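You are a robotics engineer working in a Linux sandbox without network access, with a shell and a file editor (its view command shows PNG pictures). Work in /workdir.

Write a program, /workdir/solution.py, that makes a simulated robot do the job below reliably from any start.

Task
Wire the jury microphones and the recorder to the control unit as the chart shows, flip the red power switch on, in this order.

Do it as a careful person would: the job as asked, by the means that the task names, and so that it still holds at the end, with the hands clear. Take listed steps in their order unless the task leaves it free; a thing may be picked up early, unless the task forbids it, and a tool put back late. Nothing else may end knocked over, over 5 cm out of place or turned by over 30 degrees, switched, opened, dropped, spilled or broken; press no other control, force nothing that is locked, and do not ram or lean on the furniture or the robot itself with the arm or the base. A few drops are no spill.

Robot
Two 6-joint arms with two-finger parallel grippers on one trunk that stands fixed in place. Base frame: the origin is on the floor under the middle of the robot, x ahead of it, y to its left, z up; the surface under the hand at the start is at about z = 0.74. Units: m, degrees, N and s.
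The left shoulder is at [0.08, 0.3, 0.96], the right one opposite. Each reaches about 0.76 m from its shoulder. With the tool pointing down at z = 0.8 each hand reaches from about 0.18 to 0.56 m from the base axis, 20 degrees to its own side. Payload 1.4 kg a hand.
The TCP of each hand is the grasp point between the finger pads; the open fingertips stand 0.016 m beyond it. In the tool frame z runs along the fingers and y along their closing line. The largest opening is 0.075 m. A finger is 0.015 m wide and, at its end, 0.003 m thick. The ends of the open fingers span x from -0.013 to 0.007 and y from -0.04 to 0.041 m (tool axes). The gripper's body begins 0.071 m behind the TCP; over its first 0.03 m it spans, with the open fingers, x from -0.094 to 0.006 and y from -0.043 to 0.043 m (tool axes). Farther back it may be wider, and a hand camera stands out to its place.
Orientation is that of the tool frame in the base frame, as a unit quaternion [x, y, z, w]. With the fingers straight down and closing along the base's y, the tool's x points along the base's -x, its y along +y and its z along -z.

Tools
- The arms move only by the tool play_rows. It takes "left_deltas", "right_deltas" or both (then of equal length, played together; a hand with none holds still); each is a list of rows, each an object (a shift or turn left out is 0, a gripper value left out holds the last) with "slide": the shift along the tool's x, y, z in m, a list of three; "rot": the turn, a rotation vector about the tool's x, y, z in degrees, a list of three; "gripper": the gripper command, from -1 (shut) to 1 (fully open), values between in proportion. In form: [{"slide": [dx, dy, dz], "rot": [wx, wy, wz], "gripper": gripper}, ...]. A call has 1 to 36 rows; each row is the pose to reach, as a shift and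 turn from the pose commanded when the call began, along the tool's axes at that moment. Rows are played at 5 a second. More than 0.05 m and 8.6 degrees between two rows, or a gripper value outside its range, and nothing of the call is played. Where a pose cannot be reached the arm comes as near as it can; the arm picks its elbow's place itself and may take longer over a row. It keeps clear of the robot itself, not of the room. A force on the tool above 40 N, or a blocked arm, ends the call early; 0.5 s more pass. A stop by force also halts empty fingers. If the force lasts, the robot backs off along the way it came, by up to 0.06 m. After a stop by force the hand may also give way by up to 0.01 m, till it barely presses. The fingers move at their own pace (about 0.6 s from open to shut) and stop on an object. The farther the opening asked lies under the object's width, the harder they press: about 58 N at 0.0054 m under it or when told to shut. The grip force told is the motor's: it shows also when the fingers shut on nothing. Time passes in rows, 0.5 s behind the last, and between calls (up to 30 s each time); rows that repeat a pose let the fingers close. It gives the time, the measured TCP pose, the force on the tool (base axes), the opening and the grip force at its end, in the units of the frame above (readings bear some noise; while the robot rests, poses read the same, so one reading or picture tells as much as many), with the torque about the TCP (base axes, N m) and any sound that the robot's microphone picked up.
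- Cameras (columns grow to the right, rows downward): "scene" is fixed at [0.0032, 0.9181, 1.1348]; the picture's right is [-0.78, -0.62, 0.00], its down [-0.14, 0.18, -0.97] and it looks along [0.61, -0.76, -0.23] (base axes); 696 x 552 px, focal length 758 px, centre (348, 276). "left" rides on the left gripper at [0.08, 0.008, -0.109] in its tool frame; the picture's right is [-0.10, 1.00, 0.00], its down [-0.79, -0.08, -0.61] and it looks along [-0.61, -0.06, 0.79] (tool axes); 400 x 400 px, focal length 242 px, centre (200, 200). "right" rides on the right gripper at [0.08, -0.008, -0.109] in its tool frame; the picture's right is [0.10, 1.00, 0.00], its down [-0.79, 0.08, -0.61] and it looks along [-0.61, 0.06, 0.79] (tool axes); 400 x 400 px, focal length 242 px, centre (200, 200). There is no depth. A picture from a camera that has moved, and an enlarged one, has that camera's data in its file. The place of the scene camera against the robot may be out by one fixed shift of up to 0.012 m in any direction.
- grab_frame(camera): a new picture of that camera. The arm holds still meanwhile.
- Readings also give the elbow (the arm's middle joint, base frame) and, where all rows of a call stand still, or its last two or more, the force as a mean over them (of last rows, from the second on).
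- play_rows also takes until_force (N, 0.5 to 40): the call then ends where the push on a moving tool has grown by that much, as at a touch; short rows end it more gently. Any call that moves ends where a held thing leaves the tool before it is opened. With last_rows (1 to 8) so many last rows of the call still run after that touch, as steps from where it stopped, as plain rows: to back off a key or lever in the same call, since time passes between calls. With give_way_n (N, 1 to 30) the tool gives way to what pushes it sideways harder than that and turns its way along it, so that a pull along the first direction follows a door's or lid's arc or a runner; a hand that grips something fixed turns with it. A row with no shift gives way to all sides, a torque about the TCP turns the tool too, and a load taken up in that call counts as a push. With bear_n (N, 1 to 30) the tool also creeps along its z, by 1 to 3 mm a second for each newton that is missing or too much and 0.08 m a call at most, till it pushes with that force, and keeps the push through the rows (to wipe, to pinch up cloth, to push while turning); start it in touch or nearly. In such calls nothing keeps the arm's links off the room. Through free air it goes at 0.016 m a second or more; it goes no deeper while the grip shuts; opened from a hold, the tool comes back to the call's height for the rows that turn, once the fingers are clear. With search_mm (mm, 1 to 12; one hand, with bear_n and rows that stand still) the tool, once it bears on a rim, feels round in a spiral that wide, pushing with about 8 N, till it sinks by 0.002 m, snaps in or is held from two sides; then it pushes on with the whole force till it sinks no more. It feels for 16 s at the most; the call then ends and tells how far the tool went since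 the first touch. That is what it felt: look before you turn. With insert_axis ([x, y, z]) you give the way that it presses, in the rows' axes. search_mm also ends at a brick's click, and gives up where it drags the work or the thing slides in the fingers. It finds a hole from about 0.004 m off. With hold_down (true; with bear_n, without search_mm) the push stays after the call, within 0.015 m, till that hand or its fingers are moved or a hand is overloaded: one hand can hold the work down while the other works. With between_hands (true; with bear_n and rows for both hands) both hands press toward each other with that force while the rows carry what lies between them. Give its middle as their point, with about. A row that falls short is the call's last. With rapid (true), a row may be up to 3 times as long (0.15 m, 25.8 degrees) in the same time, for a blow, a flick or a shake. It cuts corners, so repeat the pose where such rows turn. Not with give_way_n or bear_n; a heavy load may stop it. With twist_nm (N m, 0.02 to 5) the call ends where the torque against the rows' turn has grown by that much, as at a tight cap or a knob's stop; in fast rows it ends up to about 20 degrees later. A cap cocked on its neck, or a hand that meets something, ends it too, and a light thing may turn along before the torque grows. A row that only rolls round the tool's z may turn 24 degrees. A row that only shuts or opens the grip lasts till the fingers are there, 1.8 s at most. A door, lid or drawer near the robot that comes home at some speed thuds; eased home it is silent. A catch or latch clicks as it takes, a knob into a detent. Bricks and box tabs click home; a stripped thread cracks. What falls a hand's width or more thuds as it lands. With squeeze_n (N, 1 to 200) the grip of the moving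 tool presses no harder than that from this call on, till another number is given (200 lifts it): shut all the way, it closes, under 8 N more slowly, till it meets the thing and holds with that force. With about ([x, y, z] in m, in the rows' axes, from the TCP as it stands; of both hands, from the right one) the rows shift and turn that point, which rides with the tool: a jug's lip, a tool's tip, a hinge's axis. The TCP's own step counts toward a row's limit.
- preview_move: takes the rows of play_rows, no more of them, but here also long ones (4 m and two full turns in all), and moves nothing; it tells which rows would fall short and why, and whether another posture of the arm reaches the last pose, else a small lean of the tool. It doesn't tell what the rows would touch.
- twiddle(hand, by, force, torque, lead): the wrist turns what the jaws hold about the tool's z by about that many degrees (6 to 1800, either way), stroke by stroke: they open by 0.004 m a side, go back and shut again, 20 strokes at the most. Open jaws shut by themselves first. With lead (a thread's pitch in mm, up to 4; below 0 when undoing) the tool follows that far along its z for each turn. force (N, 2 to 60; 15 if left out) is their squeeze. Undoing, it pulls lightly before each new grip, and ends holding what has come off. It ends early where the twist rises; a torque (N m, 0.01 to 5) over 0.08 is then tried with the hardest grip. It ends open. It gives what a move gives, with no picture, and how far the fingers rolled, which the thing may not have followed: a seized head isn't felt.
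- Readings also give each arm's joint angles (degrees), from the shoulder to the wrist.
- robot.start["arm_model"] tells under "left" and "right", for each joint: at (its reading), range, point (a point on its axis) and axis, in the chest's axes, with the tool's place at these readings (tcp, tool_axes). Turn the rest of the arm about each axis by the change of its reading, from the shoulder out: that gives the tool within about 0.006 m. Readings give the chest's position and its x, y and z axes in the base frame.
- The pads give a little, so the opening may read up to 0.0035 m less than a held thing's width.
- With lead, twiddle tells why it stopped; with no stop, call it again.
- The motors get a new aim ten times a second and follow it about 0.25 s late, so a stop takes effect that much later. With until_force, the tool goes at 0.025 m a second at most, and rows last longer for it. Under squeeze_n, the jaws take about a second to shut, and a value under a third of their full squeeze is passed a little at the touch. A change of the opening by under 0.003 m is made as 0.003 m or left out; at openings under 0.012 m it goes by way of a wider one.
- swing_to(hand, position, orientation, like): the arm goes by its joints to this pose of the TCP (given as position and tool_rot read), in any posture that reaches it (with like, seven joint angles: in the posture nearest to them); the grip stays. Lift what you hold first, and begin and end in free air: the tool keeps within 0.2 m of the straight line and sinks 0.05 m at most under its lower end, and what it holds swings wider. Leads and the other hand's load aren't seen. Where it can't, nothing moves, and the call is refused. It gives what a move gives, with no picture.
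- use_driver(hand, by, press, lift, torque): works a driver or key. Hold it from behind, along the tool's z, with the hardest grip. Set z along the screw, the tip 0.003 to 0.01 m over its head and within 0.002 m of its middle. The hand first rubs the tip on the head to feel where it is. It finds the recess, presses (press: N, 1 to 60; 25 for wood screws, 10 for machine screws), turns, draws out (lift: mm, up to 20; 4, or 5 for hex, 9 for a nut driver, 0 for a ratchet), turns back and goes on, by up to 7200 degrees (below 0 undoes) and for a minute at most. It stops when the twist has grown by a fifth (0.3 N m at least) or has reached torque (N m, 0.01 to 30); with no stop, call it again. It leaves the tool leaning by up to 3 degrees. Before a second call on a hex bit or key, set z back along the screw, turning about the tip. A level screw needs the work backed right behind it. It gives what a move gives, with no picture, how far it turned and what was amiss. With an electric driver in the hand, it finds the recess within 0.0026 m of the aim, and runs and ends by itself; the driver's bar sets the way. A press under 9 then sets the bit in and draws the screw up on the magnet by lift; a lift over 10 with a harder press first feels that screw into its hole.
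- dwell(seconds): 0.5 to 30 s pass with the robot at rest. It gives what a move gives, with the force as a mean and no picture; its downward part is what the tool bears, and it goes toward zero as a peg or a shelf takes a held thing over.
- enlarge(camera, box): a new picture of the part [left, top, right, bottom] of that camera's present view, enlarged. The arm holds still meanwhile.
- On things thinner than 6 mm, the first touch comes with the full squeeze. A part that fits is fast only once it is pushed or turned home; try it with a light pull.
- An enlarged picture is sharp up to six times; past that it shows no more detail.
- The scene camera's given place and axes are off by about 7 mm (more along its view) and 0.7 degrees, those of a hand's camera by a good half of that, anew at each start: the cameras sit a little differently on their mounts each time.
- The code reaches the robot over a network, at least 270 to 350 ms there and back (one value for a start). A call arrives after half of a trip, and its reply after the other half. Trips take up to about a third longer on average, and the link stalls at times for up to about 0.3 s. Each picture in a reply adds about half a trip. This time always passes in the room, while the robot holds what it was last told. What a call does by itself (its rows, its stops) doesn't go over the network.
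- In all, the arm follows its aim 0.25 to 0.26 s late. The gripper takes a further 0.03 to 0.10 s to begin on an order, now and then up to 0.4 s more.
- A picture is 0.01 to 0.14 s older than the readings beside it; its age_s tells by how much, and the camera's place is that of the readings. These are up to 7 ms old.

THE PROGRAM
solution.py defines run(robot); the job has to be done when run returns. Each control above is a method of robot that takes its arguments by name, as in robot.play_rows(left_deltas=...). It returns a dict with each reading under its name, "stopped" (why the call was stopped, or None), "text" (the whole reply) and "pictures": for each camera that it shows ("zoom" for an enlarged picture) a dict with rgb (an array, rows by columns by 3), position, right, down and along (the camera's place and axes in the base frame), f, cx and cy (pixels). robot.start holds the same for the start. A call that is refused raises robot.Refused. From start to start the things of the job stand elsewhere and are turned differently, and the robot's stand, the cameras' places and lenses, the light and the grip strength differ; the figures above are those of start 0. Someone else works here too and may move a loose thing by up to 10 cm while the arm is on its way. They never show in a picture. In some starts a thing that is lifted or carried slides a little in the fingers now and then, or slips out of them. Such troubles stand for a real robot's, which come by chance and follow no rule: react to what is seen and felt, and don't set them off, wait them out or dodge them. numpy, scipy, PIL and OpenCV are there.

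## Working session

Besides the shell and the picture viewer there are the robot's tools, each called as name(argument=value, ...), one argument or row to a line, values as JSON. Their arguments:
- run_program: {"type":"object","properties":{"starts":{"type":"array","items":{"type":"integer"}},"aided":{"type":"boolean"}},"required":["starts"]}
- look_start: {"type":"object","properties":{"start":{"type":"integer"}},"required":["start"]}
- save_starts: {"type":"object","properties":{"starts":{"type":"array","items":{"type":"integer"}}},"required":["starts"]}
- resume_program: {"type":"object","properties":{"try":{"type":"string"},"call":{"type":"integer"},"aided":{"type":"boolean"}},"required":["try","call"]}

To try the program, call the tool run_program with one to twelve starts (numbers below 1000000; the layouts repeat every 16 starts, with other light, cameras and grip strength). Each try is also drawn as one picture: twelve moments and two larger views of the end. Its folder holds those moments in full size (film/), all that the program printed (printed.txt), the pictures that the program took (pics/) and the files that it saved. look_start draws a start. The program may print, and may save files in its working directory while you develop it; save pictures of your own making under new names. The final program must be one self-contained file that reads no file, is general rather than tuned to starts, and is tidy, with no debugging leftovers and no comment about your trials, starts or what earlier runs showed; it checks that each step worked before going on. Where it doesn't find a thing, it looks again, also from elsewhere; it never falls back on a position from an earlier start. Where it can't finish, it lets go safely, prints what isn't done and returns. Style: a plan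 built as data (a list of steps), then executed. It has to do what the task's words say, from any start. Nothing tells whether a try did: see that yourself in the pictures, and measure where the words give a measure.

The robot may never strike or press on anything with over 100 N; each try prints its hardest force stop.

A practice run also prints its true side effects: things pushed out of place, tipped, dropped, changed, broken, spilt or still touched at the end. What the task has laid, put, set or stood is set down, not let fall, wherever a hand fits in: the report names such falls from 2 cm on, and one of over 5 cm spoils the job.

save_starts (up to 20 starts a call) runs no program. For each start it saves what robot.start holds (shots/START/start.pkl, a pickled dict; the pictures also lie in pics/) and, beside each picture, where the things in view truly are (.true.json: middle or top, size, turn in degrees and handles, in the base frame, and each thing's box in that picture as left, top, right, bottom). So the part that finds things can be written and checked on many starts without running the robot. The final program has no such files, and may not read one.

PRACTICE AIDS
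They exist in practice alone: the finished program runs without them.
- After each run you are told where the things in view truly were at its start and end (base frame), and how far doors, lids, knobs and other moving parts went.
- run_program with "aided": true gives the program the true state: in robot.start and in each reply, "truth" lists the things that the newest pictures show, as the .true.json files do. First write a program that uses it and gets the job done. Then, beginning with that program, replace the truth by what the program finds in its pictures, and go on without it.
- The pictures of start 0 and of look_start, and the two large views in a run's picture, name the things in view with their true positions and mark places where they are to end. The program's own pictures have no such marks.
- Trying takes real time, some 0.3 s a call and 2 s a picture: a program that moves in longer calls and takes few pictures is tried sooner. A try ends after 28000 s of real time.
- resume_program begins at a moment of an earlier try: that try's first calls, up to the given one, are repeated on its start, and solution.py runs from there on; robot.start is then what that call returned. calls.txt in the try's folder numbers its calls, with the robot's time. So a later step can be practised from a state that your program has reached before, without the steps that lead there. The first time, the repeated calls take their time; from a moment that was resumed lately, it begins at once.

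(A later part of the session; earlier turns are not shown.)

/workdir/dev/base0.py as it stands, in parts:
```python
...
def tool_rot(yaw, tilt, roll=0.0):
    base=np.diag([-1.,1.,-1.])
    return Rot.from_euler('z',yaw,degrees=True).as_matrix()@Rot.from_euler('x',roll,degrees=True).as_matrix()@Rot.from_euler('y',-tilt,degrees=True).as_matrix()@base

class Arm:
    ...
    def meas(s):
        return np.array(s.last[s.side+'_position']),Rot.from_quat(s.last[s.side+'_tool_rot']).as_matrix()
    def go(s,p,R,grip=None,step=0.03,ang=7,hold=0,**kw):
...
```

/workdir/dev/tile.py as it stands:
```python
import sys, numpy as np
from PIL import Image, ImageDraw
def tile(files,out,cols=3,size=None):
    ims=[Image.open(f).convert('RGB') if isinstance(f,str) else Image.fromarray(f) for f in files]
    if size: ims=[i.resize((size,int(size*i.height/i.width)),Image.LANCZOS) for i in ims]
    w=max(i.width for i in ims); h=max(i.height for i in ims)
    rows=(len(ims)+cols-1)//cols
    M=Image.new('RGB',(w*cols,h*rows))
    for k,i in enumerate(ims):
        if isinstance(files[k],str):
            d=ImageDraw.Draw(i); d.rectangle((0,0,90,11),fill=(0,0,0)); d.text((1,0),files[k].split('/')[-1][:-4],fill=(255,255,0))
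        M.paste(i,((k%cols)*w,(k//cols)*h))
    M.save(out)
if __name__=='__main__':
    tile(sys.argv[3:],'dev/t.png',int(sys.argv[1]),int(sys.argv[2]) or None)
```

View /workdir/dev/t.png

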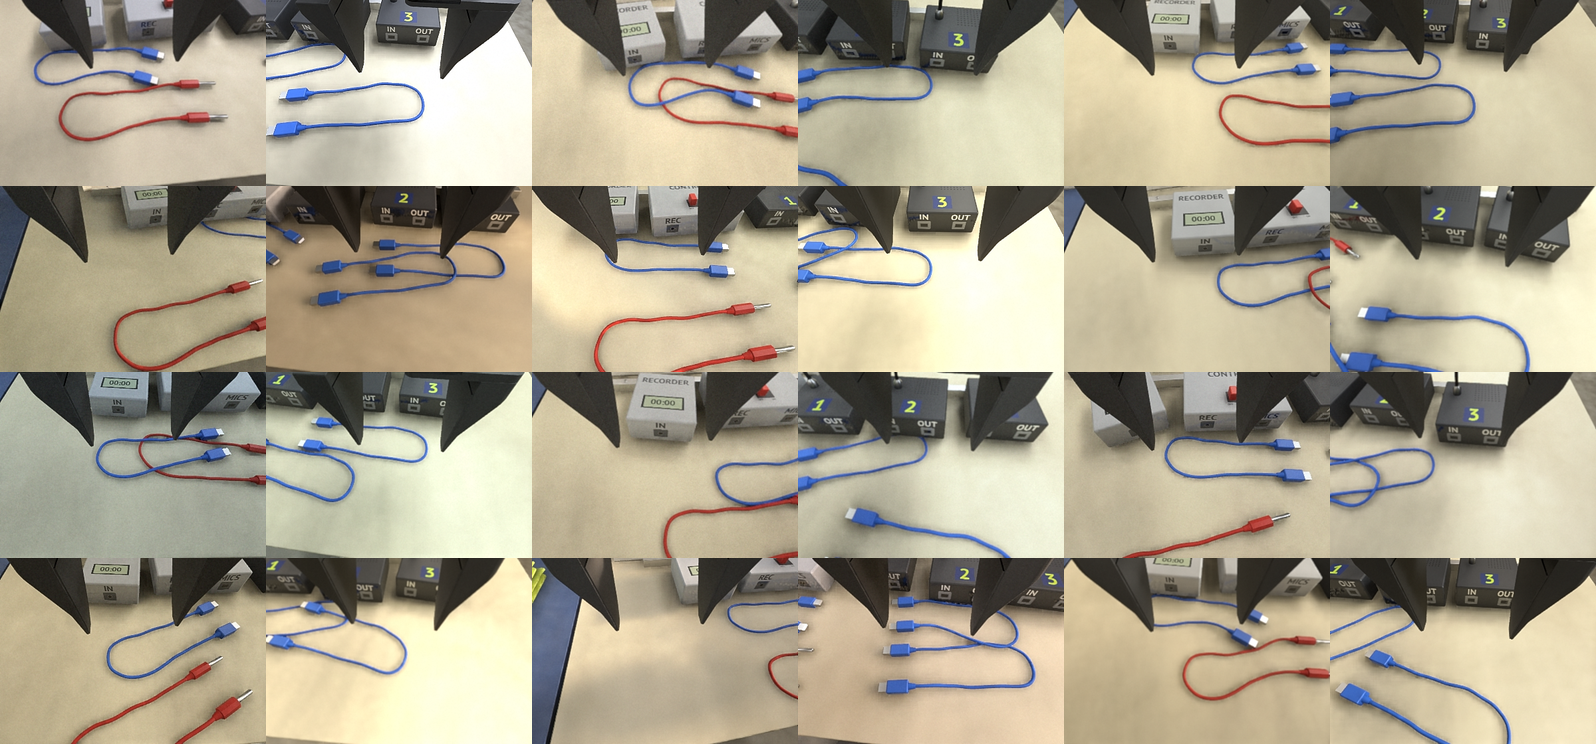

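```bash
cd /workdir; df -h . | tail -1; cat dev/base0.py > solution.py; cat >> solution.py <<'E'
LOG=[]
def snap(A,tag,box=None):
    r=A.r.grab_frame(camera=A.side) if box is None else A.r.enlarge(camera=A.side,box=[int(b) for b in box])
    p=dict(list(r['pictures'].values())[0]); p['tag']=tag; p['side']=A.side; p['q']=A.q; p['gap']=A.last[A.side+'_finger_gap']; p['tool']=A.meas(); LOG.append(p); return p
def run(robot):
    L=Arm(robot,'left'); R=Arm(robot,'right')
    for A,s in ((L,1),(R,-1)):
        A.go([0.33,s*0.3,0.885],tool_rot(0,0),hold=1)
        snap(A,'finger',[100,80,300,280])
        A.go([0.28,s*0.2,1.015],tool_rot(0,15),grip=-1,hold=1)
        snap(A,'map',[0,0,200,200]); snap(A,'map',[200,0,400,200])
        A.go([0.36,s*0.22,0.92],tool_rot(0,36),hold=1)
        snap(A,'row',[0,0,200,200]); snap(A,'row',[200,0,400,200])
        for y,yaw in ((0.33,-20),(0.0,15)):
            A.go([0.40,s*y,0.87],tool_rot(s*yaw,40),hold=1)
            snap(A,'near',[0,0,200,200]); snap(A,'near',[200,0,400,200])
        A.go([0.36,s*0.35,0.92],tool_rot(0,20))
    pickle.dump(dict(pics=LOG,start={k:v for k,v in robot.start.items() if k!='pictures'}),open('log.pkl','wb'))
E
```

```text
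/dev/vda        252G  1.5G   80G   2% /
```

run_program(
  starts=[0,1,2,3,4,5,6,7],
)

```text
start 0: the program ran to its end; ended at 40 s after 30 calls; force stops 0; side effects: none; picture: runs/006_start0/film.png
truly, at the start (base frame, m): blue lead middle [0.485, 0.389, 0.743]; blue plug middle [0.444, 0.28, 0.747], turned 158.0 degrees; blue plug middle [0.494, 0.26, 0.747], turned 158.0 degrees; blue lead middle [0.488, -0.098, 0.743]; blue plug middle [0.418, 0.005, 0.747], turned 22.0 degrees; blue plug middle [0.468, 0.025, 0.747], turned 22.0 degrees; blue lead middle [0.412, -0.253, 0.743]; blue plug middle [0.362, -0.138, 0.747], turned 11.0 degrees; blue plug middle [0.415, -0.128, 0.747], turned 11.0 degrees; red lead middle [0.395, 0.327, 0.743]; red plug middle [0.372, 0.198, 0.747], turned 177.0 degrees; red plug middle [0.426, 0.195, 0.747], turned 177.0 degrees; red power switch middle [0.571, 0.22, 0.807], slid to 0.0 (shut 0.0, open 0.014); right jury microphone middle [0.657, -0.305, 0.863], turned -90.0 degrees; recorder middle [0.581, 0.403, 0.769], turned -85.0 degrees; control unit middle [0.596, 0.214, 0.769], turned -87.0 degrees
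truly, at the end (base frame, m): blue lead middle [0.485, 0.389, 0.743]; blue plug middle [0.444, 0.28, 0.747], turned 158.0 degrees; blue plug middle [0.494, 0.26, 0.747], turned 158.0 degrees; blue lead middle [0.488, -0.098, 0.743]; blue plug middle [0.418, 0.005, 0.747], turned 22.0 degrees; blue plug middle [0.468, 0.025, 0.747], turned 22.0 degrees; blue lead middle [0.412, -0.253, 0.743]; blue plug middle [0.362, -0.138, 0.747], turned 11.0 degrees; blue plug middle [0.415, -0.128, 0.747], turned 11.0 degrees; red lead middle [0.395, 0.327, 0.743]; red plug middle [0.372, 0.198, 0.747], turned 177.0 degrees; red plug middle [0.426, 0.195, 0.747], turned 177.0 degrees; red power switch middle [0.571, 0.22, 0.807], slid to 0.0 (shut 0.0, open 0.014); recorder middle [0.581, 0.403, 0.769], turned -85.0 degrees; right jury microphone middle [0.657, -0.305, 0.863], turned -90.0 degrees; control unit middle [0.596, 0.214, 0.769], turned -87.0 degrees
truly, parts that move: red power switch slides from 0 (shut) to 14 (open) mm: 0 at the start, 0 to 0 on the way, 0 at the end

start 1: the program ran to its end; ended at 39 s after 30 calls; force stops 0; side effects: none; picture: runs/006_start1/film.png
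truly, at the start (base frame, m): blue lead middle [0.449, 0.268, 0.745]; blue plug middle [0.403, 0.163, 0.747], turned 154.0 degrees; blue plug middle [0.452, 0.139, 0.747], turned 154.0 degrees; blue lead middle [0.291, -0.155, 0.743]; blue plug middle [0.296, -0.03, 0.747], turned -14.0 degrees; blue plug middle [0.348, -0.043, 0.747], turned -14.0 degrees; blue lead middle [0.447, -0.217, 0.743]; blue plug middle [0.398, -0.107, 0.747], turned 20.0 degrees; blue plug middle [0.449, -0.088, 0.747], turned 20.0 degrees; red lead middle [0.405, 0.218, 0.743]; red plug middle [0.346, 0.098, 0.747], turned 165.0 degrees; red plug middle [0.398, 0.084, 0.747], turned 165.0 degrees; red power switch middle [0.53, 0.167, 0.807], slid to 0.0 (shut 0.0, open 0.014); right jury microphone middle [0.587, -0.349, 0.863], turned -93.0 degrees; recorder middle [0.543, 0.347, 0.769], turned -81.0 degrees; middle jury microphone middle [0.601, -0.188, 0.863], turned -88.0 degrees
truly, at the end (base frame, m): blue lead middle [0.449, 0.268, 0.745]; blue plug middle [0.403, 0.163, 0.747], turned 154.0 degrees; blue plug middle [0.452, 0.139, 0.747], turned 154.0 degrees; blue lead middle [0.291, -0.155, 0.743]; blue plug middle [0.296, -0.03, 0.747], turned -14.0 degrees; blue plug middle [0.348, -0.043, 0.747], turned -14.0 degrees; blue lead middle [0.447, -0.217, 0.743]; blue plug middle [0.398, -0.107, 0.747], turned 20.0 degrees; blue plug middle [0.449, -0.088, 0.747], turned 20.0 degrees; red lead middle [0.405, 0.218, 0.743]; red plug middle [0.346, 0.098, 0.747], turned 165.0 degrees; red plug middle [0.398, 0.084, 0.747], turned 165.0 degrees; red power switch middle [0.53, 0.167, 0.807], slid to 0.0 (shut 0.0, open 0.014); right jury microphone middle [0.587, -0.349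, 0.863], turned -93.0 degrees; recorder middle [0.543, 0.347, 0.769], turned -81.0 degrees; middle jury microphone middle [0.601, -0.188, 0.863], turned -88.0 degrees
truly, parts that move: red power switch slides from 0 (shut) to 14 (open) mm: 0 at the start, 0 to 0 on the way, 0 at the end

start 2: the program ran to its end; ended at 39 s after 30 calls; force stops 0; side effects: none; picture: runs/006_start2/film.png
truly, at the start (base frame, m): blue lead middle [0.486, 0.217, 0.743]; blue plug middle [0.465, 0.097, 0.747], turned -179.0 degrees; blue plug middle [0.517, 0.093, 0.747], turned -173.0 degrees; blue lead middle [0.484, -0.165, 0.743]; blue plug middle [0.449, -0.046, 0.747], turned 7.0 degrees; blue plug middle [0.503, -0.041, 0.747], turned 3.0 degrees; blue lead middle [0.404, -0.233, 0.743]; blue plug middle [0.349, -0.119, 0.747], turned 18.0 degrees; blue plug middle [0.402, -0.11, 0.747], turned 14.0 degrees; red lead middle [0.383, 0.181, 0.743]; red plug middle [0.337, 0.057, 0.747], turned 169.0 degrees; red plug middle [0.39, 0.047, 0.747], turned 174.0 degrees; red power switch middle [0.58, 0.167, 0.807], slid to 0.0 (shut 0.0, open 0.014); recorder middle [0.583, 0.337, 0.769], turned -96.0 degrees; right jury microphone middle [0.638, -0.361, 0.863], turned -90.0 degrees; middle jury microphone middle [0.652, -0.207, 0.863], turned -89.0 degrees
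truly, at the end (base frame, m): blue lead middle [0.486, 0.217, 0.743]; blue plug middle [0.465, 0.097, 0.747], turned -179.0 degrees; blue plug middle [0.517, 0.093, 0.747], turned -173.0 degrees; blue lead middle [0.484, -0.165, 0.743]; blue plug middle [0.449, -0.046, 0.747], turned 7.0 degrees; blue plug middle [0.503, -0.041, 0.747], turned 3.0 degrees; blue lead middle [0.404, -0.233, 0.743]; blue plug middle [0.349, -0.119, 0.747], turned 18.0 degrees; blue plug middle [0.402, -0.11, 0.747], turned 14.0 degrees; red lead middle [0.383, 0.181, 0.743]; red plug middle [0.337, 0.057, 0.747], turned 169.0 degrees; red plug middle [0.39, 0.047, 0.747], turned 174.0 degrees; red power switch middle [0.58, 0.167, 0.807], slid to 0.0 (shut 0.0, open 0.014); recorder middle [0.583, 0.337, 0.769], turned -96.0 degrees; right jury microphone middle [0.638, -0.361, 0.863], turned -90.0 degrees; middle jury microphone middle [0.652, -0.207, 0.863], turned -89.0 degrees
truly, parts that move: red power switch slides from 0 (shut) to 14 (open) mm: 0 at the start, 0 to 0 on the way, 0 at the end

start 3: the program ran to its end; ended at 39 s after 30 calls; force stops 0; side effects: none; picture: runs/006_start3/film.png
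truly, at the start (base frame, m): blue lead middle [0.521, 0.045, 0.743]; blue plug middle [0.448, -0.056, 0.747], turned 157.0 degrees; blue plug middle [0.497, -0.078, 0.747], turned 157.0 degrees; blue lead middle [0.475, -0.39, 0.743]; blue plug middle [0.439, -0.27, 0.747], turned 4.0 degrees; blue plug middle [0.493, -0.266, 0.747], turned 4.0 degrees; blue lead middle [0.443, -0.304, 0.744]; blue plug middle [0.386, -0.193, 0.747], turned 15.0 degrees; blue plug middle [0.438, -0.178, 0.747], turned 16.0 degrees; red lead middle [0.349, 0.245, 0.743]; red plug middle [0.335, 0.112, 0.747], turned -174.0 degrees; red plug middle [0.389, 0.117, 0.747], turned -174.0 degrees; red power switch middle [0.571, 0.067, 0.808], slid to 0.0 (shut 0.0, open 0.014); middle jury microphone middle [0.656, -0.295, 0.863], turned -91.0 degrees; recorder middle [0.6, 0.228, 0.769], turned -90.0 degrees; right jury microphone middle [0.655, -0.439, 0.863], turned -90.0 degrees
truly, at the end (base frame, m): blue lead middle [0.521, 0.045, 0.743]; blue plug middle [0.448, -0.056, 0.747], turned 157.0 degrees; blue plug middle [0.497, -0.078, 0.747], turned 157.0 degrees; blue lead middle [0.475, -0.39, 0.743]; blue plug middle [0.439, -0.27, 0.747], turned 4.0 degrees; blue plug middle [0.493, -0.266, 0.747], turned 4.0 degrees; blue lead middle [0.443, -0.304, 0.744]; blue plug middle [0.386, -0.193, 0.747], turned 15.0 degrees; blue plug middle [0.438, -0.178, 0.747], turned 16.0 degrees; red lead middle [0.349, 0.245, 0.743]; red plug middle [0.335, 0.112, 0.747], turned -174.0 degrees; red plug middle [0.389, 0.117, 0.747], turned -174.0 degrees; red power switch middle [0.571, 0.067, 0.808], slid to 0.0 (shut 0.0, open 0.014); middle jury microphone middle [0.656, -0.295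, 0.863], turned -91.0 degrees; right jury microphone middle [0.655, -0.439, 0.863], turned -90.0 degrees; recorder middle [0.6, 0.228, 0.769], turned -90.0 degrees
truly, parts that move: red power switch slides from 0 (shut) to 14 (open) mm: 0 at the start, 0 to 0 on the way, 0 at the end

start 4: the program ran to its end; ended at 39 s after 30 calls; force stops 0; side effects: none; picture: runs/006_start4/film.png
truly, at the start (base frame, m): blue lead middle [0.489, 0.31, 0.743]; blue plug middle [0.444, 0.193, 0.747], turned 171.0 degrees; blue plug middle [0.497, 0.185, 0.747], turned 171.0 degrees; blue lead middle [0.467, -0.072, 0.745]; blue plug middle [0.379, 0.013, 0.747], turned 39.0 degrees; blue plug middle [0.421, 0.046, 0.747], turned 39.0 degrees; blue lead middle [0.447, -0.209, 0.743]; blue plug middle [0.416, -0.089, 0.747], turned 2.0 degrees; blue plug middle [0.47, -0.086, 0.747], turned 2.0 degrees; red lead middle [0.347, 0.297, 0.743]; red plug middle [0.327, 0.165, 0.747], turned -177.0 degrees; red plug middle [0.381, 0.168, 0.747], turned -177.0 degrees; red power switch middle [0.572, 0.224, 0.807], slid to 0.0 (shut 0.0, open 0.014); right jury microphone middle [0.636, -0.301, 0.863], turned -86.0 degrees; control unit middle [0.597, 0.218, 0.769], turned -87.0 degrees; recorder middle [0.605, 0.39, 0.769], turned -90.0 degrees
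truly, at the end (base frame, m): blue lead middle [0.489, 0.31, 0.743]; blue plug middle [0.444, 0.193, 0.747], turned 171.0 degrees; blue plug middle [0.497, 0.185, 0.747], turned 171.0 degrees; blue lead middle [0.467, -0.072, 0.745]; blue plug middle [0.379, 0.013, 0.747], turned 39.0 degrees; blue plug middle [0.421, 0.046, 0.747], turned 39.0 degrees; blue lead middle [0.447, -0.209, 0.743]; blue plug middle [0.416, -0.089, 0.747], turned 2.0 degrees; blue plug middle [0.47, -0.086, 0.747], turned 2.0 degrees; red lead middle [0.347, 0.297, 0.743]; red plug middle [0.327, 0.165, 0.747], turned -177.0 degrees; red plug middle [0.381, 0.168, 0.747], turned -177.0 degrees; red power switch middle [0.572, 0.224, 0.807], slid to 0.0 (shut 0.0, open 0.014); right jury microphone middle [0.636, -0.301, 0.863], turned -86.0 degrees; recorder middle [0.605, 0.39, 0.769], turned -90.0 degrees; control unit middle [0.597, 0.218, 0.769], turned -87.0 degrees
truly, parts that move: red power switch slides from 0 (shut) to 14 (open) mm: 0 at the start, 0 to 0 on the way, 0 at the end

start 5: the program ran to its end; ended at 38 s after 30 calls; force stops 0; side effects: none; picture: runs/006_start5/film.png
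truly, at the start (base frame, m): blue lead middle [0.411, 0.179, 0.743]; blue plug middle [0.388, 0.056, 0.747], turned -178.0 degrees; blue plug middle [0.442, 0.058, 0.747], turned -178.0 degrees; blue lead middle [0.25, -0.185, 0.737]; blue lead middle [0.339, -0.306, 0.743]; blue plug middle [0.304, -0.186, 0.747], turned 4.0 degrees; blue plug middle [0.357, -0.182, 0.747], turned 4.0 degrees; red lead middle [0.405, 0.048, 0.745]; red plug middle [0.403, -0.054, 0.747], turned 158.0 degrees; red plug middle [0.453, -0.075, 0.747], turned 158.0 degrees; red power switch middle [0.509, 0.116, 0.807], slid to 0.0 (shut 0.0, open 0.014); recorder middle [0.532, 0.274, 0.769], turned -94.0 degrees; middle jury microphone middle [0.602, -0.243, 0.863], turned -90.0 degrees; right jury microphone middle [0.598, -0.399, 0.863], turned -98.0 degrees; control unit middle [0.534, 0.108, 0.769], turned -91.0 degrees; left jury microphone middle [0.607, -0.085, 0.863], turned -90.0 degrees
truly, at the end (base frame, m): blue lead middle [0.411, 0.179, 0.743]; blue plug middle [0.388, 0.056, 0.747], turned -178.0 degrees; blue plug middle [0.442, 0.058, 0.747], turned -178.0 degrees; blue lead middle [0.25, -0.185, 0.737]; blue plug middle [0.338, -0.102, 0.747], turned -36.0 degrees; blue lead middle [0.339, -0.306, 0.743]; blue plug middle [0.304, -0.186, 0.747], turned 4.0 degrees; blue plug middle [0.357, -0.182, 0.747], turned 4.0 degrees; red lead middle [0.405, 0.048, 0.745]; red plug middle [0.403, -0.054, 0.747], turned 158.0 degrees; red plug middle [0.453, -0.075, 0.747], turned 158.0 degrees; red power switch middle [0.509, 0.116, 0.807], slid to 0.0 (shut 0.0, open 0.014); recorder middle [0.532, 0.274, 0.769], turned -94.0 degrees; right jury microphone middle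 [0.598, -0.399, 0.863], turned -98.0 degrees; middle jury microphone middle [0.602, -0.243, 0.863], turned -90.0 degrees; control unit middle [0.534, 0.108, 0.769], turned -91.0 degrees
truly, parts that move: red power switch slides from 0 (shut) to 14 (open) mm: 0 at the start, 0 to 0 on the way, 0 at the end

start 6: the program ran to its end; ended at 38 s after 30 calls; force stops 0; side effects: none; picture: runs/006_start6/film.png
truly, at the start (base frame, m): blue lead middle [0.442, 0.277, 0.746]; blue plug middle [0.438, 0.157, 0.747], turned -168.0 degrees; blue plug middle [0.481, 0.156, 0.747], turned -172.0 degrees; blue lead middle [0.472, -0.255, 0.743]; blue plug middle [0.449, -0.132, 0.747], turned -2.0 degrees; blue plug middle [0.502, -0.133, 0.747], turned -1.0 degrees; blue lead middle [0.404, -0.138, 0.743]; blue plug middle [0.396, -0.014, 0.747], turned -8.0 degrees; blue plug middle [0.449, -0.021, 0.747], turned -10.0 degrees; red lead middle [0.439, 0.205, 0.743]; red plug middle [0.394, 0.081, 0.747], turned 178.0 degrees; red plug middle [0.447, 0.071, 0.747], turned 168.0 degrees; red power switch middle [0.573, 0.158, 0.807], slid to 0.0 (shut 0.0, open 0.014); recorder middle [0.586, 0.322, 0.769], turned -95.0 degrees; right jury microphone middle [0.651, -0.351, 0.863], turned -94.0 degrees; middle jury microphone middle [0.652, -0.186, 0.863], turned -89.0 degrees
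truly, at the end (base frame, m): blue lead middle [0.442, 0.277, 0.746]; blue plug middle [0.438, 0.157, 0.747], turned -168.0 degrees; blue plug middle [0.481, 0.156, 0.747], turned -172.0 degrees; blue lead middle [0.472, -0.255, 0.743]; blue plug middle [0.449, -0.132, 0.747], turned -2.0 degrees; blue plug middle [0.502, -0.133, 0.747], turned -1.0 degrees; blue lead middle [0.404, -0.138, 0.743]; blue plug middle [0.396, -0.014, 0.747], turned -8.0 degrees; blue plug middle [0.449, -0.021, 0.747], turned -10.0 degrees; red lead middle [0.439, 0.205, 0.743]; red plug middle [0.394, 0.081, 0.747], turned 178.0 degrees; red plug middle [0.447, 0.071, 0.747], turned 168.0 degrees; red power switch middle [0.573, 0.158, 0.807], slid to 0.0 (shut 0.0, open 0.014); recorder middle [0.586, 0.322, 0.769], turned -95.0 degrees; right jury microphone middle [0.651, -0.351, 0.863], turned -94.0 degrees; middle jury microphone middle [0.652, -0.186, 0.863], turned -89.0 degrees
truly, parts that move: red power switch slides from 0 (shut) to 14 (open) mm: 0 at the start, 0 to 0 on the way, 0 at the end

start 7: the program ran to its end; ended at 38 s after 30 calls; force stops 0; side effects: none; picture: runs/006_start7/film.png
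truly, at the start (base frame, m): blue lead middle [0.395, 0.129, 0.743]; blue plug middle [0.393, 0.0, 0.747], turned -157.0 degrees; blue plug middle [0.442, 0.02, 0.747], turned -157.0 degrees; blue lead middle [0.45, -0.203, 0.743]; blue plug middle [0.383, -0.098, 0.747], turned 20.0 degrees; blue plug middle [0.433, -0.079, 0.747], turned 20.0 degrees; blue lead middle [0.308, -0.334, 0.743]; blue plug middle [0.296, -0.209, 0.747], turned -7.0 degrees; blue plug middle [0.349, -0.215, 0.747], turned -7.0 degrees; red lead middle [0.329, 0.217, 0.743]; red plug middle [0.31, 0.084, 0.747], turned -177.0 degrees; red plug middle [0.364, 0.088, 0.747], turned -177.0 degrees; red power switch middle [0.53, 0.117, 0.807], slid to 0.0 (shut 0.0, open 0.014); recorder middle [0.537, 0.287, 0.769], turned -99.0 degrees; middle jury microphone middle [0.601, -0.257, 0.863], turned -91.0 degrees; right jury microphone middle [0.607, -0.42, 0.863], turned -90.0 degrees
truly, at the end (base frame, m): blue lead middle [0.395, 0.129, 0.743]; blue plug middle [0.393, 0.0, 0.747], turned -157.0 degrees; blue plug middle [0.442, 0.02, 0.747], turned -157.0 degrees; blue lead middle [0.45, -0.203, 0.743]; blue plug middle [0.383, -0.098, 0.747], turned 20.0 degrees; blue plug middle [0.433, -0.079, 0.747], turned 20.0 degrees; blue lead middle [0.308, -0.334, 0.743]; blue plug middle [0.296, -0.209, 0.747], turned -7.0 degrees; blue plug middle [0.349, -0.215, 0.747], turned -7.0 degrees; red lead middle [0.329, 0.217, 0.743]; red plug middle [0.31, 0.084, 0.747], turned -177.0 degrees; red plug middle [0.364, 0.088, 0.747], turned -177.0 degrees; red power switch middle [0.53, 0.117, 0.807], slid to 0.0 (shut 0.0, open 0.014); recorder middle [0.537, 0.287, 0.769], turned -99.0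 degrees; right jury microphone middle [0.607, -0.42, 0.863], turned -90.0 degrees; middle jury microphone middle [0.601, -0.257, 0.863], turned -91.0 degrees
truly, parts that move: red power switch slides from 0 (shut) to 14 (open) mm: 0 at the start, 0 to 0 on the way, 0 at the end
```

```bash
cd /workdir; ls runs
```

```text
002_start1
003_start0
004_start0
005_start0
006_start0
006_start1
006_start2
006_start3
006_start4
006_start5
006_start6
006_start7
```

run_program(
  starts=[8,9,10,11,12,13,14,15],
)

```text
start 8: the program ran to its end; ended at 37 s after 30 calls; force stops 0; side effects: none; picture: runs/007_start8/film.png
truly, at the start (base frame, m): blue lead middle [0.435, 0.26, 0.743]; blue plug middle [0.389, 0.144, 0.747], turned 171.0 degrees; blue plug middle [0.442, 0.136, 0.747], turned 171.0 degrees; blue lead middle [0.385, -0.087, 0.744]; blue plug middle [0.365, 0.036, 0.747], turned -2.0 degrees; blue plug middle [0.419, 0.034, 0.747], turned -3.0 degrees; blue lead middle [0.405, -0.166, 0.744]; blue plug middle [0.34, -0.06, 0.747], turned 21.0 degrees; blue plug middle [0.39, -0.041, 0.748], turned 18.0 degrees; red lead middle [0.289, 0.334, 0.743]; red plug middle [0.28, 0.201, 0.747], turned -172.0 degrees; red plug middle [0.333, 0.208, 0.747], turned -172.0 degrees; red power switch middle [0.519, 0.224, 0.807], slid to 0.0 (shut 0.0, open 0.014); right jury microphone middle [0.583, -0.308, 0.863], turned -89.0 degrees; control unit middle [0.543, 0.215, 0.769], turned -94.0 degrees; recorder middle [0.542, 0.406, 0.769], turned -73.0 degrees
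truly, at the end (base frame, m): blue lead middle [0.435, 0.26, 0.743]; blue plug middle [0.389, 0.144, 0.747], turned 171.0 degrees; blue plug middle [0.442, 0.136, 0.747], turned 171.0 degrees; blue lead middle [0.385, -0.087, 0.744]; blue plug middle [0.365, 0.036, 0.747], turned -2.0 degrees; blue plug middle [0.419, 0.034, 0.747], turned -3.0 degrees; blue lead middle [0.405, -0.166, 0.744]; blue plug middle [0.34, -0.06, 0.747], turned 21.0 degrees; blue plug middle [0.39, -0.041, 0.748], turned 18.0 degrees; red lead middle [0.289, 0.334, 0.743]; red plug middle [0.28, 0.201, 0.747], turned -172.0 degrees; red plug middle [0.333, 0.208, 0.747], turned -172.0 degrees; red power switch middle [0.519, 0.224, 0.807], slid to 0.0 (shut 0.0, open 0.014); right jury microphone middle [0.583, -0.308, 0.863], turned -89.0 degrees; recorder middle [0.542, 0.406, 0.769], turned -73.0 degrees; control unit middle [0.543, 0.215, 0.769], turned -94.0 degrees
truly, parts that move: red power switch slides from 0 (shut) to 14 (open) mm: 0 at the start, 0 to 0 on the way, 0 at the end

start 9: the program ran to its end; ended at 38 s after 30 calls; force stops 0; side effects: none; picture: runs/007_start9/film.png
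truly, at the start (base frame, m): blue lead middle [0.435, 0.258, 0.743]; blue plug middle [0.452, 0.134, 0.747], turned -160.0 degrees; blue plug middle [0.503, 0.153, 0.747], turned -160.0 degrees; blue lead middle [0.48, -0.116, 0.743]; blue plug middle [0.422, -0.006, 0.747], turned 12.0 degrees; blue plug middle [0.474, 0.009, 0.747], turned 15.0 degrees; blue lead middle [0.436, -0.233, 0.744]; blue plug middle [0.425, -0.1, 0.747], turned -8.0 degrees; blue plug middle [0.501, -0.128, 0.748], turned -14.0 degrees; red lead middle [0.316, 0.303, 0.743]; red plug middle [0.342, 0.172, 0.747], turned -157.0 degrees; red plug middle [0.392, 0.193, 0.747], turned -157.0 degrees; red power switch middle [0.579, 0.163, 0.807], slid to 0.0 (shut 0.0, open 0.014); recorder middle [0.59, 0.329, 0.769], turned -97.0 degrees; right jury microphone middle [0.649, -0.363, 0.863], turned -97.0 degrees; middle jury microphone middle [0.638, -0.201, 0.863], turned -91.0 degrees
truly, at the end (base frame, m): blue lead middle [0.435, 0.258, 0.743]; blue plug middle [0.452, 0.134, 0.747], turned -160.0 degrees; blue plug middle [0.503, 0.153, 0.747], turned -160.0 degrees; blue lead middle [0.48, -0.116, 0.743]; blue plug middle [0.422, -0.006, 0.747], turned 12.0 degrees; blue plug middle [0.474, 0.009, 0.747], turned 15.0 degrees; blue lead middle [0.436, -0.233, 0.744]; blue plug middle [0.425, -0.1, 0.747], turned -8.0 degrees; blue plug middle [0.501, -0.128, 0.748], turned -14.0 degrees; red lead middle [0.316, 0.303, 0.743]; red plug middle [0.342, 0.172, 0.747], turned -157.0 degrees; red plug middle [0.392, 0.193, 0.747], turned -157.0 degrees; red power switch middle [0.579, 0.163, 0.807], slid to 0.0 (shut 0.0, open 0.014); recorder middle [0.59, 0.329, 0.769], turned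 -97.0 degrees; right jury microphone middle [0.649, -0.363, 0.863], turned -97.0 degrees; middle jury microphone middle [0.638, -0.201, 0.863], turned -91.0 degrees
truly, parts that move: red power switch slides from 0 (shut) to 14 (open) mm: 0 at the start, 0 to 0 on the way, 0 at the end

start 10: the program ran to its end; ended at 38 s after 30 calls; force stops 0; side effects: none; picture: runs/007_start10/film.png
truly, at the start (base frame, m): blue lead middle [0.473, 0.066, 0.743]; blue plug middle [0.444, -0.056, 0.747], turned 179.0 degrees; blue plug middle [0.498, -0.056, 0.747], turned 179.0 degrees; blue lead middle [0.487, -0.367, 0.746]; blue plug middle [0.463, -0.251, 0.747], turned 10.0 degrees; blue plug middle [0.517, -0.242, 0.747], turned 10.0 degrees; blue lead middle [0.408, -0.376, 0.743]; blue plug middle [0.365, -0.258, 0.747], turned 8.0 degrees; blue plug middle [0.419, -0.251, 0.747], turned 8.0 degrees; red lead middle [0.361, 0.047, 0.743]; red plug middle [0.349, -0.086, 0.747], turned -173.0 degrees; red plug middle [0.403, -0.08, 0.747], turned -173.0 degrees; red power switch middle [0.569, 0.017, 0.807], slid to 0.0 (shut 0.0, open 0.014); middle jury microphone middle [0.637, -0.352, 0.863], turned -91.0 degrees; recorder middle [0.583, 0.184, 0.769], turned -90.0 degrees; left jury microphone middle [0.657, -0.185, 0.863], turned -90.0 degrees
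truly, at the end (base frame, m): blue lead middle [0.473, 0.066, 0.743]; blue plug middle [0.444, -0.056, 0.747], turned 179.0 degrees; blue plug middle [0.498, -0.056, 0.747], turned 179.0 degrees; blue lead middle [0.487, -0.367, 0.746]; blue plug middle [0.463, -0.251, 0.747], turned 10.0 degrees; blue plug middle [0.517, -0.242, 0.747], turned 10.0 degrees; blue lead middle [0.408, -0.376, 0.743]; blue plug middle [0.365, -0.258, 0.747], turned 8.0 degrees; blue plug middle [0.419, -0.251, 0.747], turned 8.0 degrees; red lead middle [0.361, 0.047, 0.743]; red plug middle [0.349, -0.086, 0.747], turned -173.0 degrees; red power switch middle [0.569, 0.017, 0.807], slid to 0.0 (shut 0.0, open 0.014); middle jury microphone middle [0.637, -0.352, 0.863], turned -91.0 degrees; right jury microphone middle [0.638, -0.507, 0.863], turned -94.0 degrees; recorder middle [0.583, 0.184, 0.769], turned -90.0 degrees; left jury microphone middle [0.657, -0.185, 0.863], turned -90.0 degrees
truly, parts that move: red power switch slides from 0 (shut) to 14 (open) mm: 0 at the start, 0 to 0 on the way, 0 at the end

start 11: the program ran to its end; ended at 40 s after 30 calls; force stops 0; side effects: none; picture: runs/007_start11/film.png
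truly, at the start (base frame, m): blue lead middle [0.499, 0.319, 0.743]; blue plug middle [0.446, 0.218, 0.747], turned 149.0 degrees; blue plug middle [0.492, 0.19, 0.747], turned 149.0 degrees; blue lead middle [0.468, -0.121, 0.743]; blue plug middle [0.371, -0.042, 0.747], turned 38.0 degrees; blue plug middle [0.414, -0.009, 0.747], turned 38.0 degrees; blue lead middle [0.355, -0.279, 0.743]; blue plug middle [0.364, -0.155, 0.747], turned -16.0 degrees; blue plug middle [0.416, -0.17, 0.747], turned -16.0 degrees; red lead middle [0.398, 0.229, 0.743]; red plug middle [0.391, 0.103, 0.747], turned 178.0 degrees; red plug middle [0.444, 0.101, 0.747], turned 178.0 degrees; red power switch middle [0.58, 0.167, 0.807], slid to 0.0 (shut 0.0, open 0.014); recorder middle [0.595, 0.344, 0.769], turned -93.0 degrees; right jury microphone middle [0.652, -0.336, 0.863], turned -89.0 degrees; middle jury microphone middle [0.645, -0.188, 0.863], turned -88.0 degrees
truly, at the end (base frame, m): blue lead middle [0.499, 0.319, 0.743]; blue plug middle [0.446, 0.218, 0.747], turned 149.0 degrees; blue plug middle [0.492, 0.19, 0.747], turned 149.0 degrees; blue lead middle [0.468, -0.121, 0.743]; blue plug middle [0.371, -0.042, 0.747], turned 38.0 degrees; blue plug middle [0.414, -0.009, 0.747], turned 38.0 degrees; blue lead middle [0.355, -0.279, 0.743]; blue plug middle [0.364, -0.155, 0.747], turned -16.0 degrees; blue plug middle [0.416, -0.17, 0.747], turned -16.0 degrees; red lead middle [0.398, 0.229, 0.743]; red plug middle [0.391, 0.103, 0.747], turned 178.0 degrees; red plug middle [0.444, 0.101, 0.747], turned 178.0 degrees; red power switch middle [0.58, 0.167, 0.807], slid to 0.0 (shut 0.0, open 0.014); recorder middle [0.595, 0.344, 0.769], turned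 -93.0 degrees; right jury microphone middle [0.652, -0.336, 0.863], turned -89.0 degrees; middle jury microphone middle [0.645, -0.188, 0.863], turned -88.0 degrees
truly, parts that move: red power switch slides from 0 (shut) to 14 (open) mm: 0 at the start, 0 to 0 on the way, 0 at the end

start 12: the program ran to its end; ended at 37 s after 30 calls; force stops 0; side effects: none; picture: runs/007_start12/film.png
truly, at the start (base frame, m): blue lead middle [0.467, 0.222, 0.743]; blue plug middle [0.438, 0.101, 0.747], turned 179.0 degrees; blue plug middle [0.492, 0.1, 0.747], turned 179.0 degrees; blue lead middle [0.39, -0.148, 0.743]; blue plug middle [0.38, -0.023, 0.747], turned -8.0 degrees; blue plug middle [0.433, -0.03, 0.747], turned -8.0 degrees; blue lead middle [0.537, -0.209, 0.743]; blue plug middle [0.456, -0.113, 0.747], turned 28.0 degrees; blue plug middle [0.504, -0.088, 0.747], turned 28.0 degrees; red lead middle [0.393, 0.321, 0.743]; red plug middle [0.342, 0.197, 0.747], turned 169.0 degrees; red plug middle [0.395, 0.187, 0.747], turned 169.0 degrees; red power switch middle [0.561, 0.162, 0.807], slid to 0.0 (shut 0.0, open 0.014); recorder middle [0.589, 0.336, 0.769], turned -75.0 degrees; right jury microphone middle [0.651, -0.362, 0.863], turned -91.0 degrees; middle jury microphone middle [0.657, -0.195, 0.864], turned -90.0 degrees
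truly, at the end (base frame, m): blue lead middle [0.467, 0.222, 0.743]; blue plug middle [0.438, 0.101, 0.747], turned 179.0 degrees; blue plug middle [0.492, 0.1, 0.747], turned 179.0 degrees; blue lead middle [0.39, -0.148, 0.743]; blue plug middle [0.38, -0.023, 0.747], turned -8.0 degrees; blue plug middle [0.433, -0.03, 0.747], turned -8.0 degrees; blue lead middle [0.537, -0.209, 0.743]; blue plug middle [0.456, -0.113, 0.747], turned 28.0 degrees; blue plug middle [0.504, -0.088, 0.747], turned 28.0 degrees; red lead middle [0.393, 0.321, 0.743]; red plug middle [0.342, 0.197, 0.747], turned 169.0 degrees; red plug middle [0.395, 0.187, 0.747], turned 169.0 degrees; red power switch middle [0.561, 0.162, 0.807], slid to 0.0 (shut 0.0, open 0.014); recorder middle [0.589, 0.336, 0.769], turned -75.0 degrees; right jury microphone middle [0.651, -0.362, 0.863], turned -91.0 degrees; middle jury microphone middle [0.657, -0.195, 0.864], turned -90.0 degrees
truly, parts that move: red power switch slides from 0 (shut) to 14 (open) mm: 0 at the start, 0 to 0 on the way, 0 at the end

start 13: the program ran to its end; ended at 38 s after 30 calls; force stops 0; side effects: none; picture: runs/007_start13/film.png
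truly, at the start (base frame, m): blue lead middle [0.486, 0.238, 0.743]; blue plug middle [0.442, 0.121, 0.747], turned 172.0 degrees; blue plug middle [0.496, 0.114, 0.747], turned 172.0 degrees; blue lead middle [0.457, -0.159, 0.745]; blue plug middle [0.43, -0.032, 0.747], turned -1.0 degrees; blue plug middle [0.486, -0.043, 0.747], turned 4.0 degrees; blue lead middle [0.45, -0.231, 0.743]; blue plug middle [0.399, -0.117, 0.747], turned 9.0 degrees; blue plug middle [0.451, -0.107, 0.747], turned 10.0 degrees; red lead middle [0.353, 0.318, 0.743]; red plug middle [0.328, 0.187, 0.747], turned -179.0 degrees; red plug middle [0.382, 0.188, 0.747], turned -179.0 degrees; red power switch middle [0.561, 0.165, 0.807], slid to 0.0 (shut 0.0, open 0.014); recorder middle [0.592, 0.329, 0.769], turned -88.0 degrees; right jury microphone middle [0.643, -0.362, 0.863], turned -97.0 degrees; middle jury microphone middle [0.639, -0.192, 0.863], turned -90.0 degrees
truly, at the end (base frame, m): blue lead middle [0.486, 0.238, 0.743]; blue plug middle [0.442, 0.121, 0.747], turned 172.0 degrees; blue plug middle [0.496, 0.114, 0.747], turned 172.0 degrees; blue lead middle [0.457, -0.159, 0.745]; blue plug middle [0.43, -0.032, 0.747], turned -1.0 degrees; blue plug middle [0.486, -0.043, 0.747], turned 4.0 degrees; blue lead middle [0.45, -0.231, 0.743]; blue plug middle [0.399, -0.117, 0.747], turned 9.0 degrees; blue plug middle [0.451, -0.107, 0.747], turned 10.0 degrees; red lead middle [0.353, 0.318, 0.743]; red plug middle [0.328, 0.187, 0.747], turned -179.0 degrees; red plug middle [0.382, 0.188, 0.747], turned -179.0 degrees; red power switch middle [0.561, 0.165, 0.807], slid to 0.0 (shut 0.0, open 0.014); recorder middle [0.592, 0.329, 0.769], turned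 -88.0 degrees; right jury microphone middle [0.643, -0.362, 0.863], turned -97.0 degrees; middle jury microphone middle [0.639, -0.192, 0.863], turned -90.0 degrees
truly, parts that move: red power switch slides from 0 (shut) to 14 (open) mm: 0 at the start, 0 to 0 on the way, 0 at the end

start 14: the program ran to its end; ended at 39 s after 30 calls; force stops 0; side effects: none; picture: runs/007_start14/film.png
truly, at the start (base frame, m): blue lead middle [0.474, 0.255, 0.743]; blue plug middle [0.445, 0.134, 0.747], turned 179.0 degrees; blue plug middle [0.499, 0.133, 0.747], turned 179.0 degrees; blue lead middle [0.462, -0.155, 0.743]; blue plug middle [0.407, -0.043, 0.747], turned 14.0 degrees; blue plug middle [0.459, -0.03, 0.747], turned 14.0 degrees; blue lead middle [0.335, -0.261, 0.743]; blue plug middle [0.331, -0.136, 0.747], turned -11.0 degrees; blue plug middle [0.385, -0.146, 0.747], turned -11.0 degrees; red lead middle [0.397, 0.174, 0.743]; red plug middle [0.39, 0.041, 0.747], turned -171.0 degrees; red plug middle [0.443, 0.049, 0.747], turned -171.0 degrees; red power switch middle [0.572, 0.162, 0.807], slid to 0.0 (shut 0.0, open 0.014); recorder middle [0.593, 0.326, 0.769], turned -85.0 degrees; right jury microphone middle [0.657, -0.355, 0.863], turned -90.0 degrees; middle jury microphone middle [0.657, -0.195, 0.863], turned -90.0 degrees
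truly, at the end (base frame, m): blue lead middle [0.474, 0.255, 0.743]; blue plug middle [0.445, 0.134, 0.747], turned 179.0 degrees; blue plug middle [0.499, 0.133, 0.747], turned 179.0 degrees; blue lead middle [0.462, -0.155, 0.743]; blue plug middle [0.407, -0.043, 0.747], turned 14.0 degrees; blue plug middle [0.459, -0.03, 0.747], turned 14.0 degrees; blue lead middle [0.335, -0.261, 0.743]; blue plug middle [0.331, -0.136, 0.747], turned -11.0 degrees; blue plug middle [0.385, -0.146, 0.747], turned -11.0 degrees; red lead middle [0.397, 0.174, 0.743]; red plug middle [0.39, 0.041, 0.747], turned -171.0 degrees; red plug middle [0.443, 0.049, 0.747], turned -171.0 degrees; red power switch middle [0.572, 0.162, 0.807], slid to 0.0 (shut 0.0, open 0.014); recorder middle [0.593, 0.326, 0.769], turned -85.0 degrees; right jury microphone middle [0.657, -0.355, 0.863], turned -90.0 degrees; middle jury microphone middle [0.657, -0.195, 0.863], turned -90.0 degrees
truly, parts that move: red power switch slides from 0 (shut) to 14 (open) mm: 0 at the start, 0 to 0 on the way, 0 at the end

start 15: the program ran to its end; ended at 41 s after 30 calls; force stops 0; side effects: none; picture: runs/007_start15/film.png
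truly, at the start (base frame, m): blue lead middle [0.438, 0.233, 0.743]; blue plug middle [0.391, 0.117, 0.747], turned 170.0 degrees; blue plug middle [0.444, 0.108, 0.747], turned 170.0 degrees; blue lead middle [0.456, -0.276, 0.743]; blue plug middle [0.406, -0.164, 0.747], turned 16.0 degrees; blue plug middle [0.458, -0.149, 0.747], turned 16.0 degrees; blue lead middle [0.39, -0.11, 0.743]; blue plug middle [0.304, -0.019, 0.747], turned 31.0 degrees; blue plug middle [0.35, 0.009, 0.747], turned 31.0 degrees; red lead middle [0.29, 0.228, 0.743]; red plug middle [0.287, 0.094, 0.747], turned -170.0 degrees; red plug middle [0.34, 0.104, 0.747], turned -170.0 degrees; red power switch middle [0.521, 0.156, 0.807], slid to 0.0 (shut 0.0, open 0.014); recorder middle [0.543, 0.322, 0.769], turned -88.0 degrees; right jury microphone middle [0.607, -0.355, 0.863], turned -90.0 degrees; middle jury microphone middle [0.607, -0.195, 0.863], turned -90.0 degrees
truly, at the end (base frame, m): blue lead middle [0.438, 0.233, 0.743]; blue plug middle [0.391, 0.117, 0.747], turned 170.0 degrees; blue plug middle [0.444, 0.108, 0.747], turned 170.0 degrees; blue lead middle [0.456, -0.276, 0.743]; blue plug middle [0.406, -0.164, 0.747], turned 16.0 degrees; blue plug middle [0.458, -0.149, 0.747], turned 16.0 degrees; blue lead middle [0.39, -0.11, 0.743]; blue plug middle [0.304, -0.019, 0.747], turned 31.0 degrees; blue plug middle [0.35, 0.009, 0.747], turned 31.0 degrees; red lead middle [0.29, 0.228, 0.743]; red plug middle [0.287, 0.094, 0.747], turned -170.0 degrees; red plug middle [0.34, 0.104, 0.747], turned -170.0 degrees; red power switch middle [0.521, 0.156, 0.807], slid to 0.0 (shut 0.0, open 0.014); recorder middle [0.543, 0.322, 0.769], turned -88.0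 degrees; right jury microphone middle [0.607, -0.355, 0.863], turned -90.0 degrees; middle jury microphone middle [0.607, -0.195, 0.863], turned -90.0 degrees
truly, parts that move: red power switch slides from 0 (shut) to 14 (open) mm: 0 at the start, 0 to 0 on the way, 0 at the end
```

```bash
cd /workdir; cat > dev/a.py <<'E'
import pickle,sys,numpy as np,cv2,glob
sys.path.insert(0,'dev')
from tile import tile
ims=[]
for s in range(16):
    L=pickle.load(open(glob.glob(f'runs/00[67]_start{s}/log.pkl')[0],'rb'))['pics']
    m=[p['rgb'][::-1,::-1] for p in L if p['tag']=='map']
    ims.append(np.hstack([m[1],m[0],m[3],m[2]])[:340].copy())
tile(ims,'dev/t.png',2,900)
E
python3 dev/a.py
```

```text
(no output)
```

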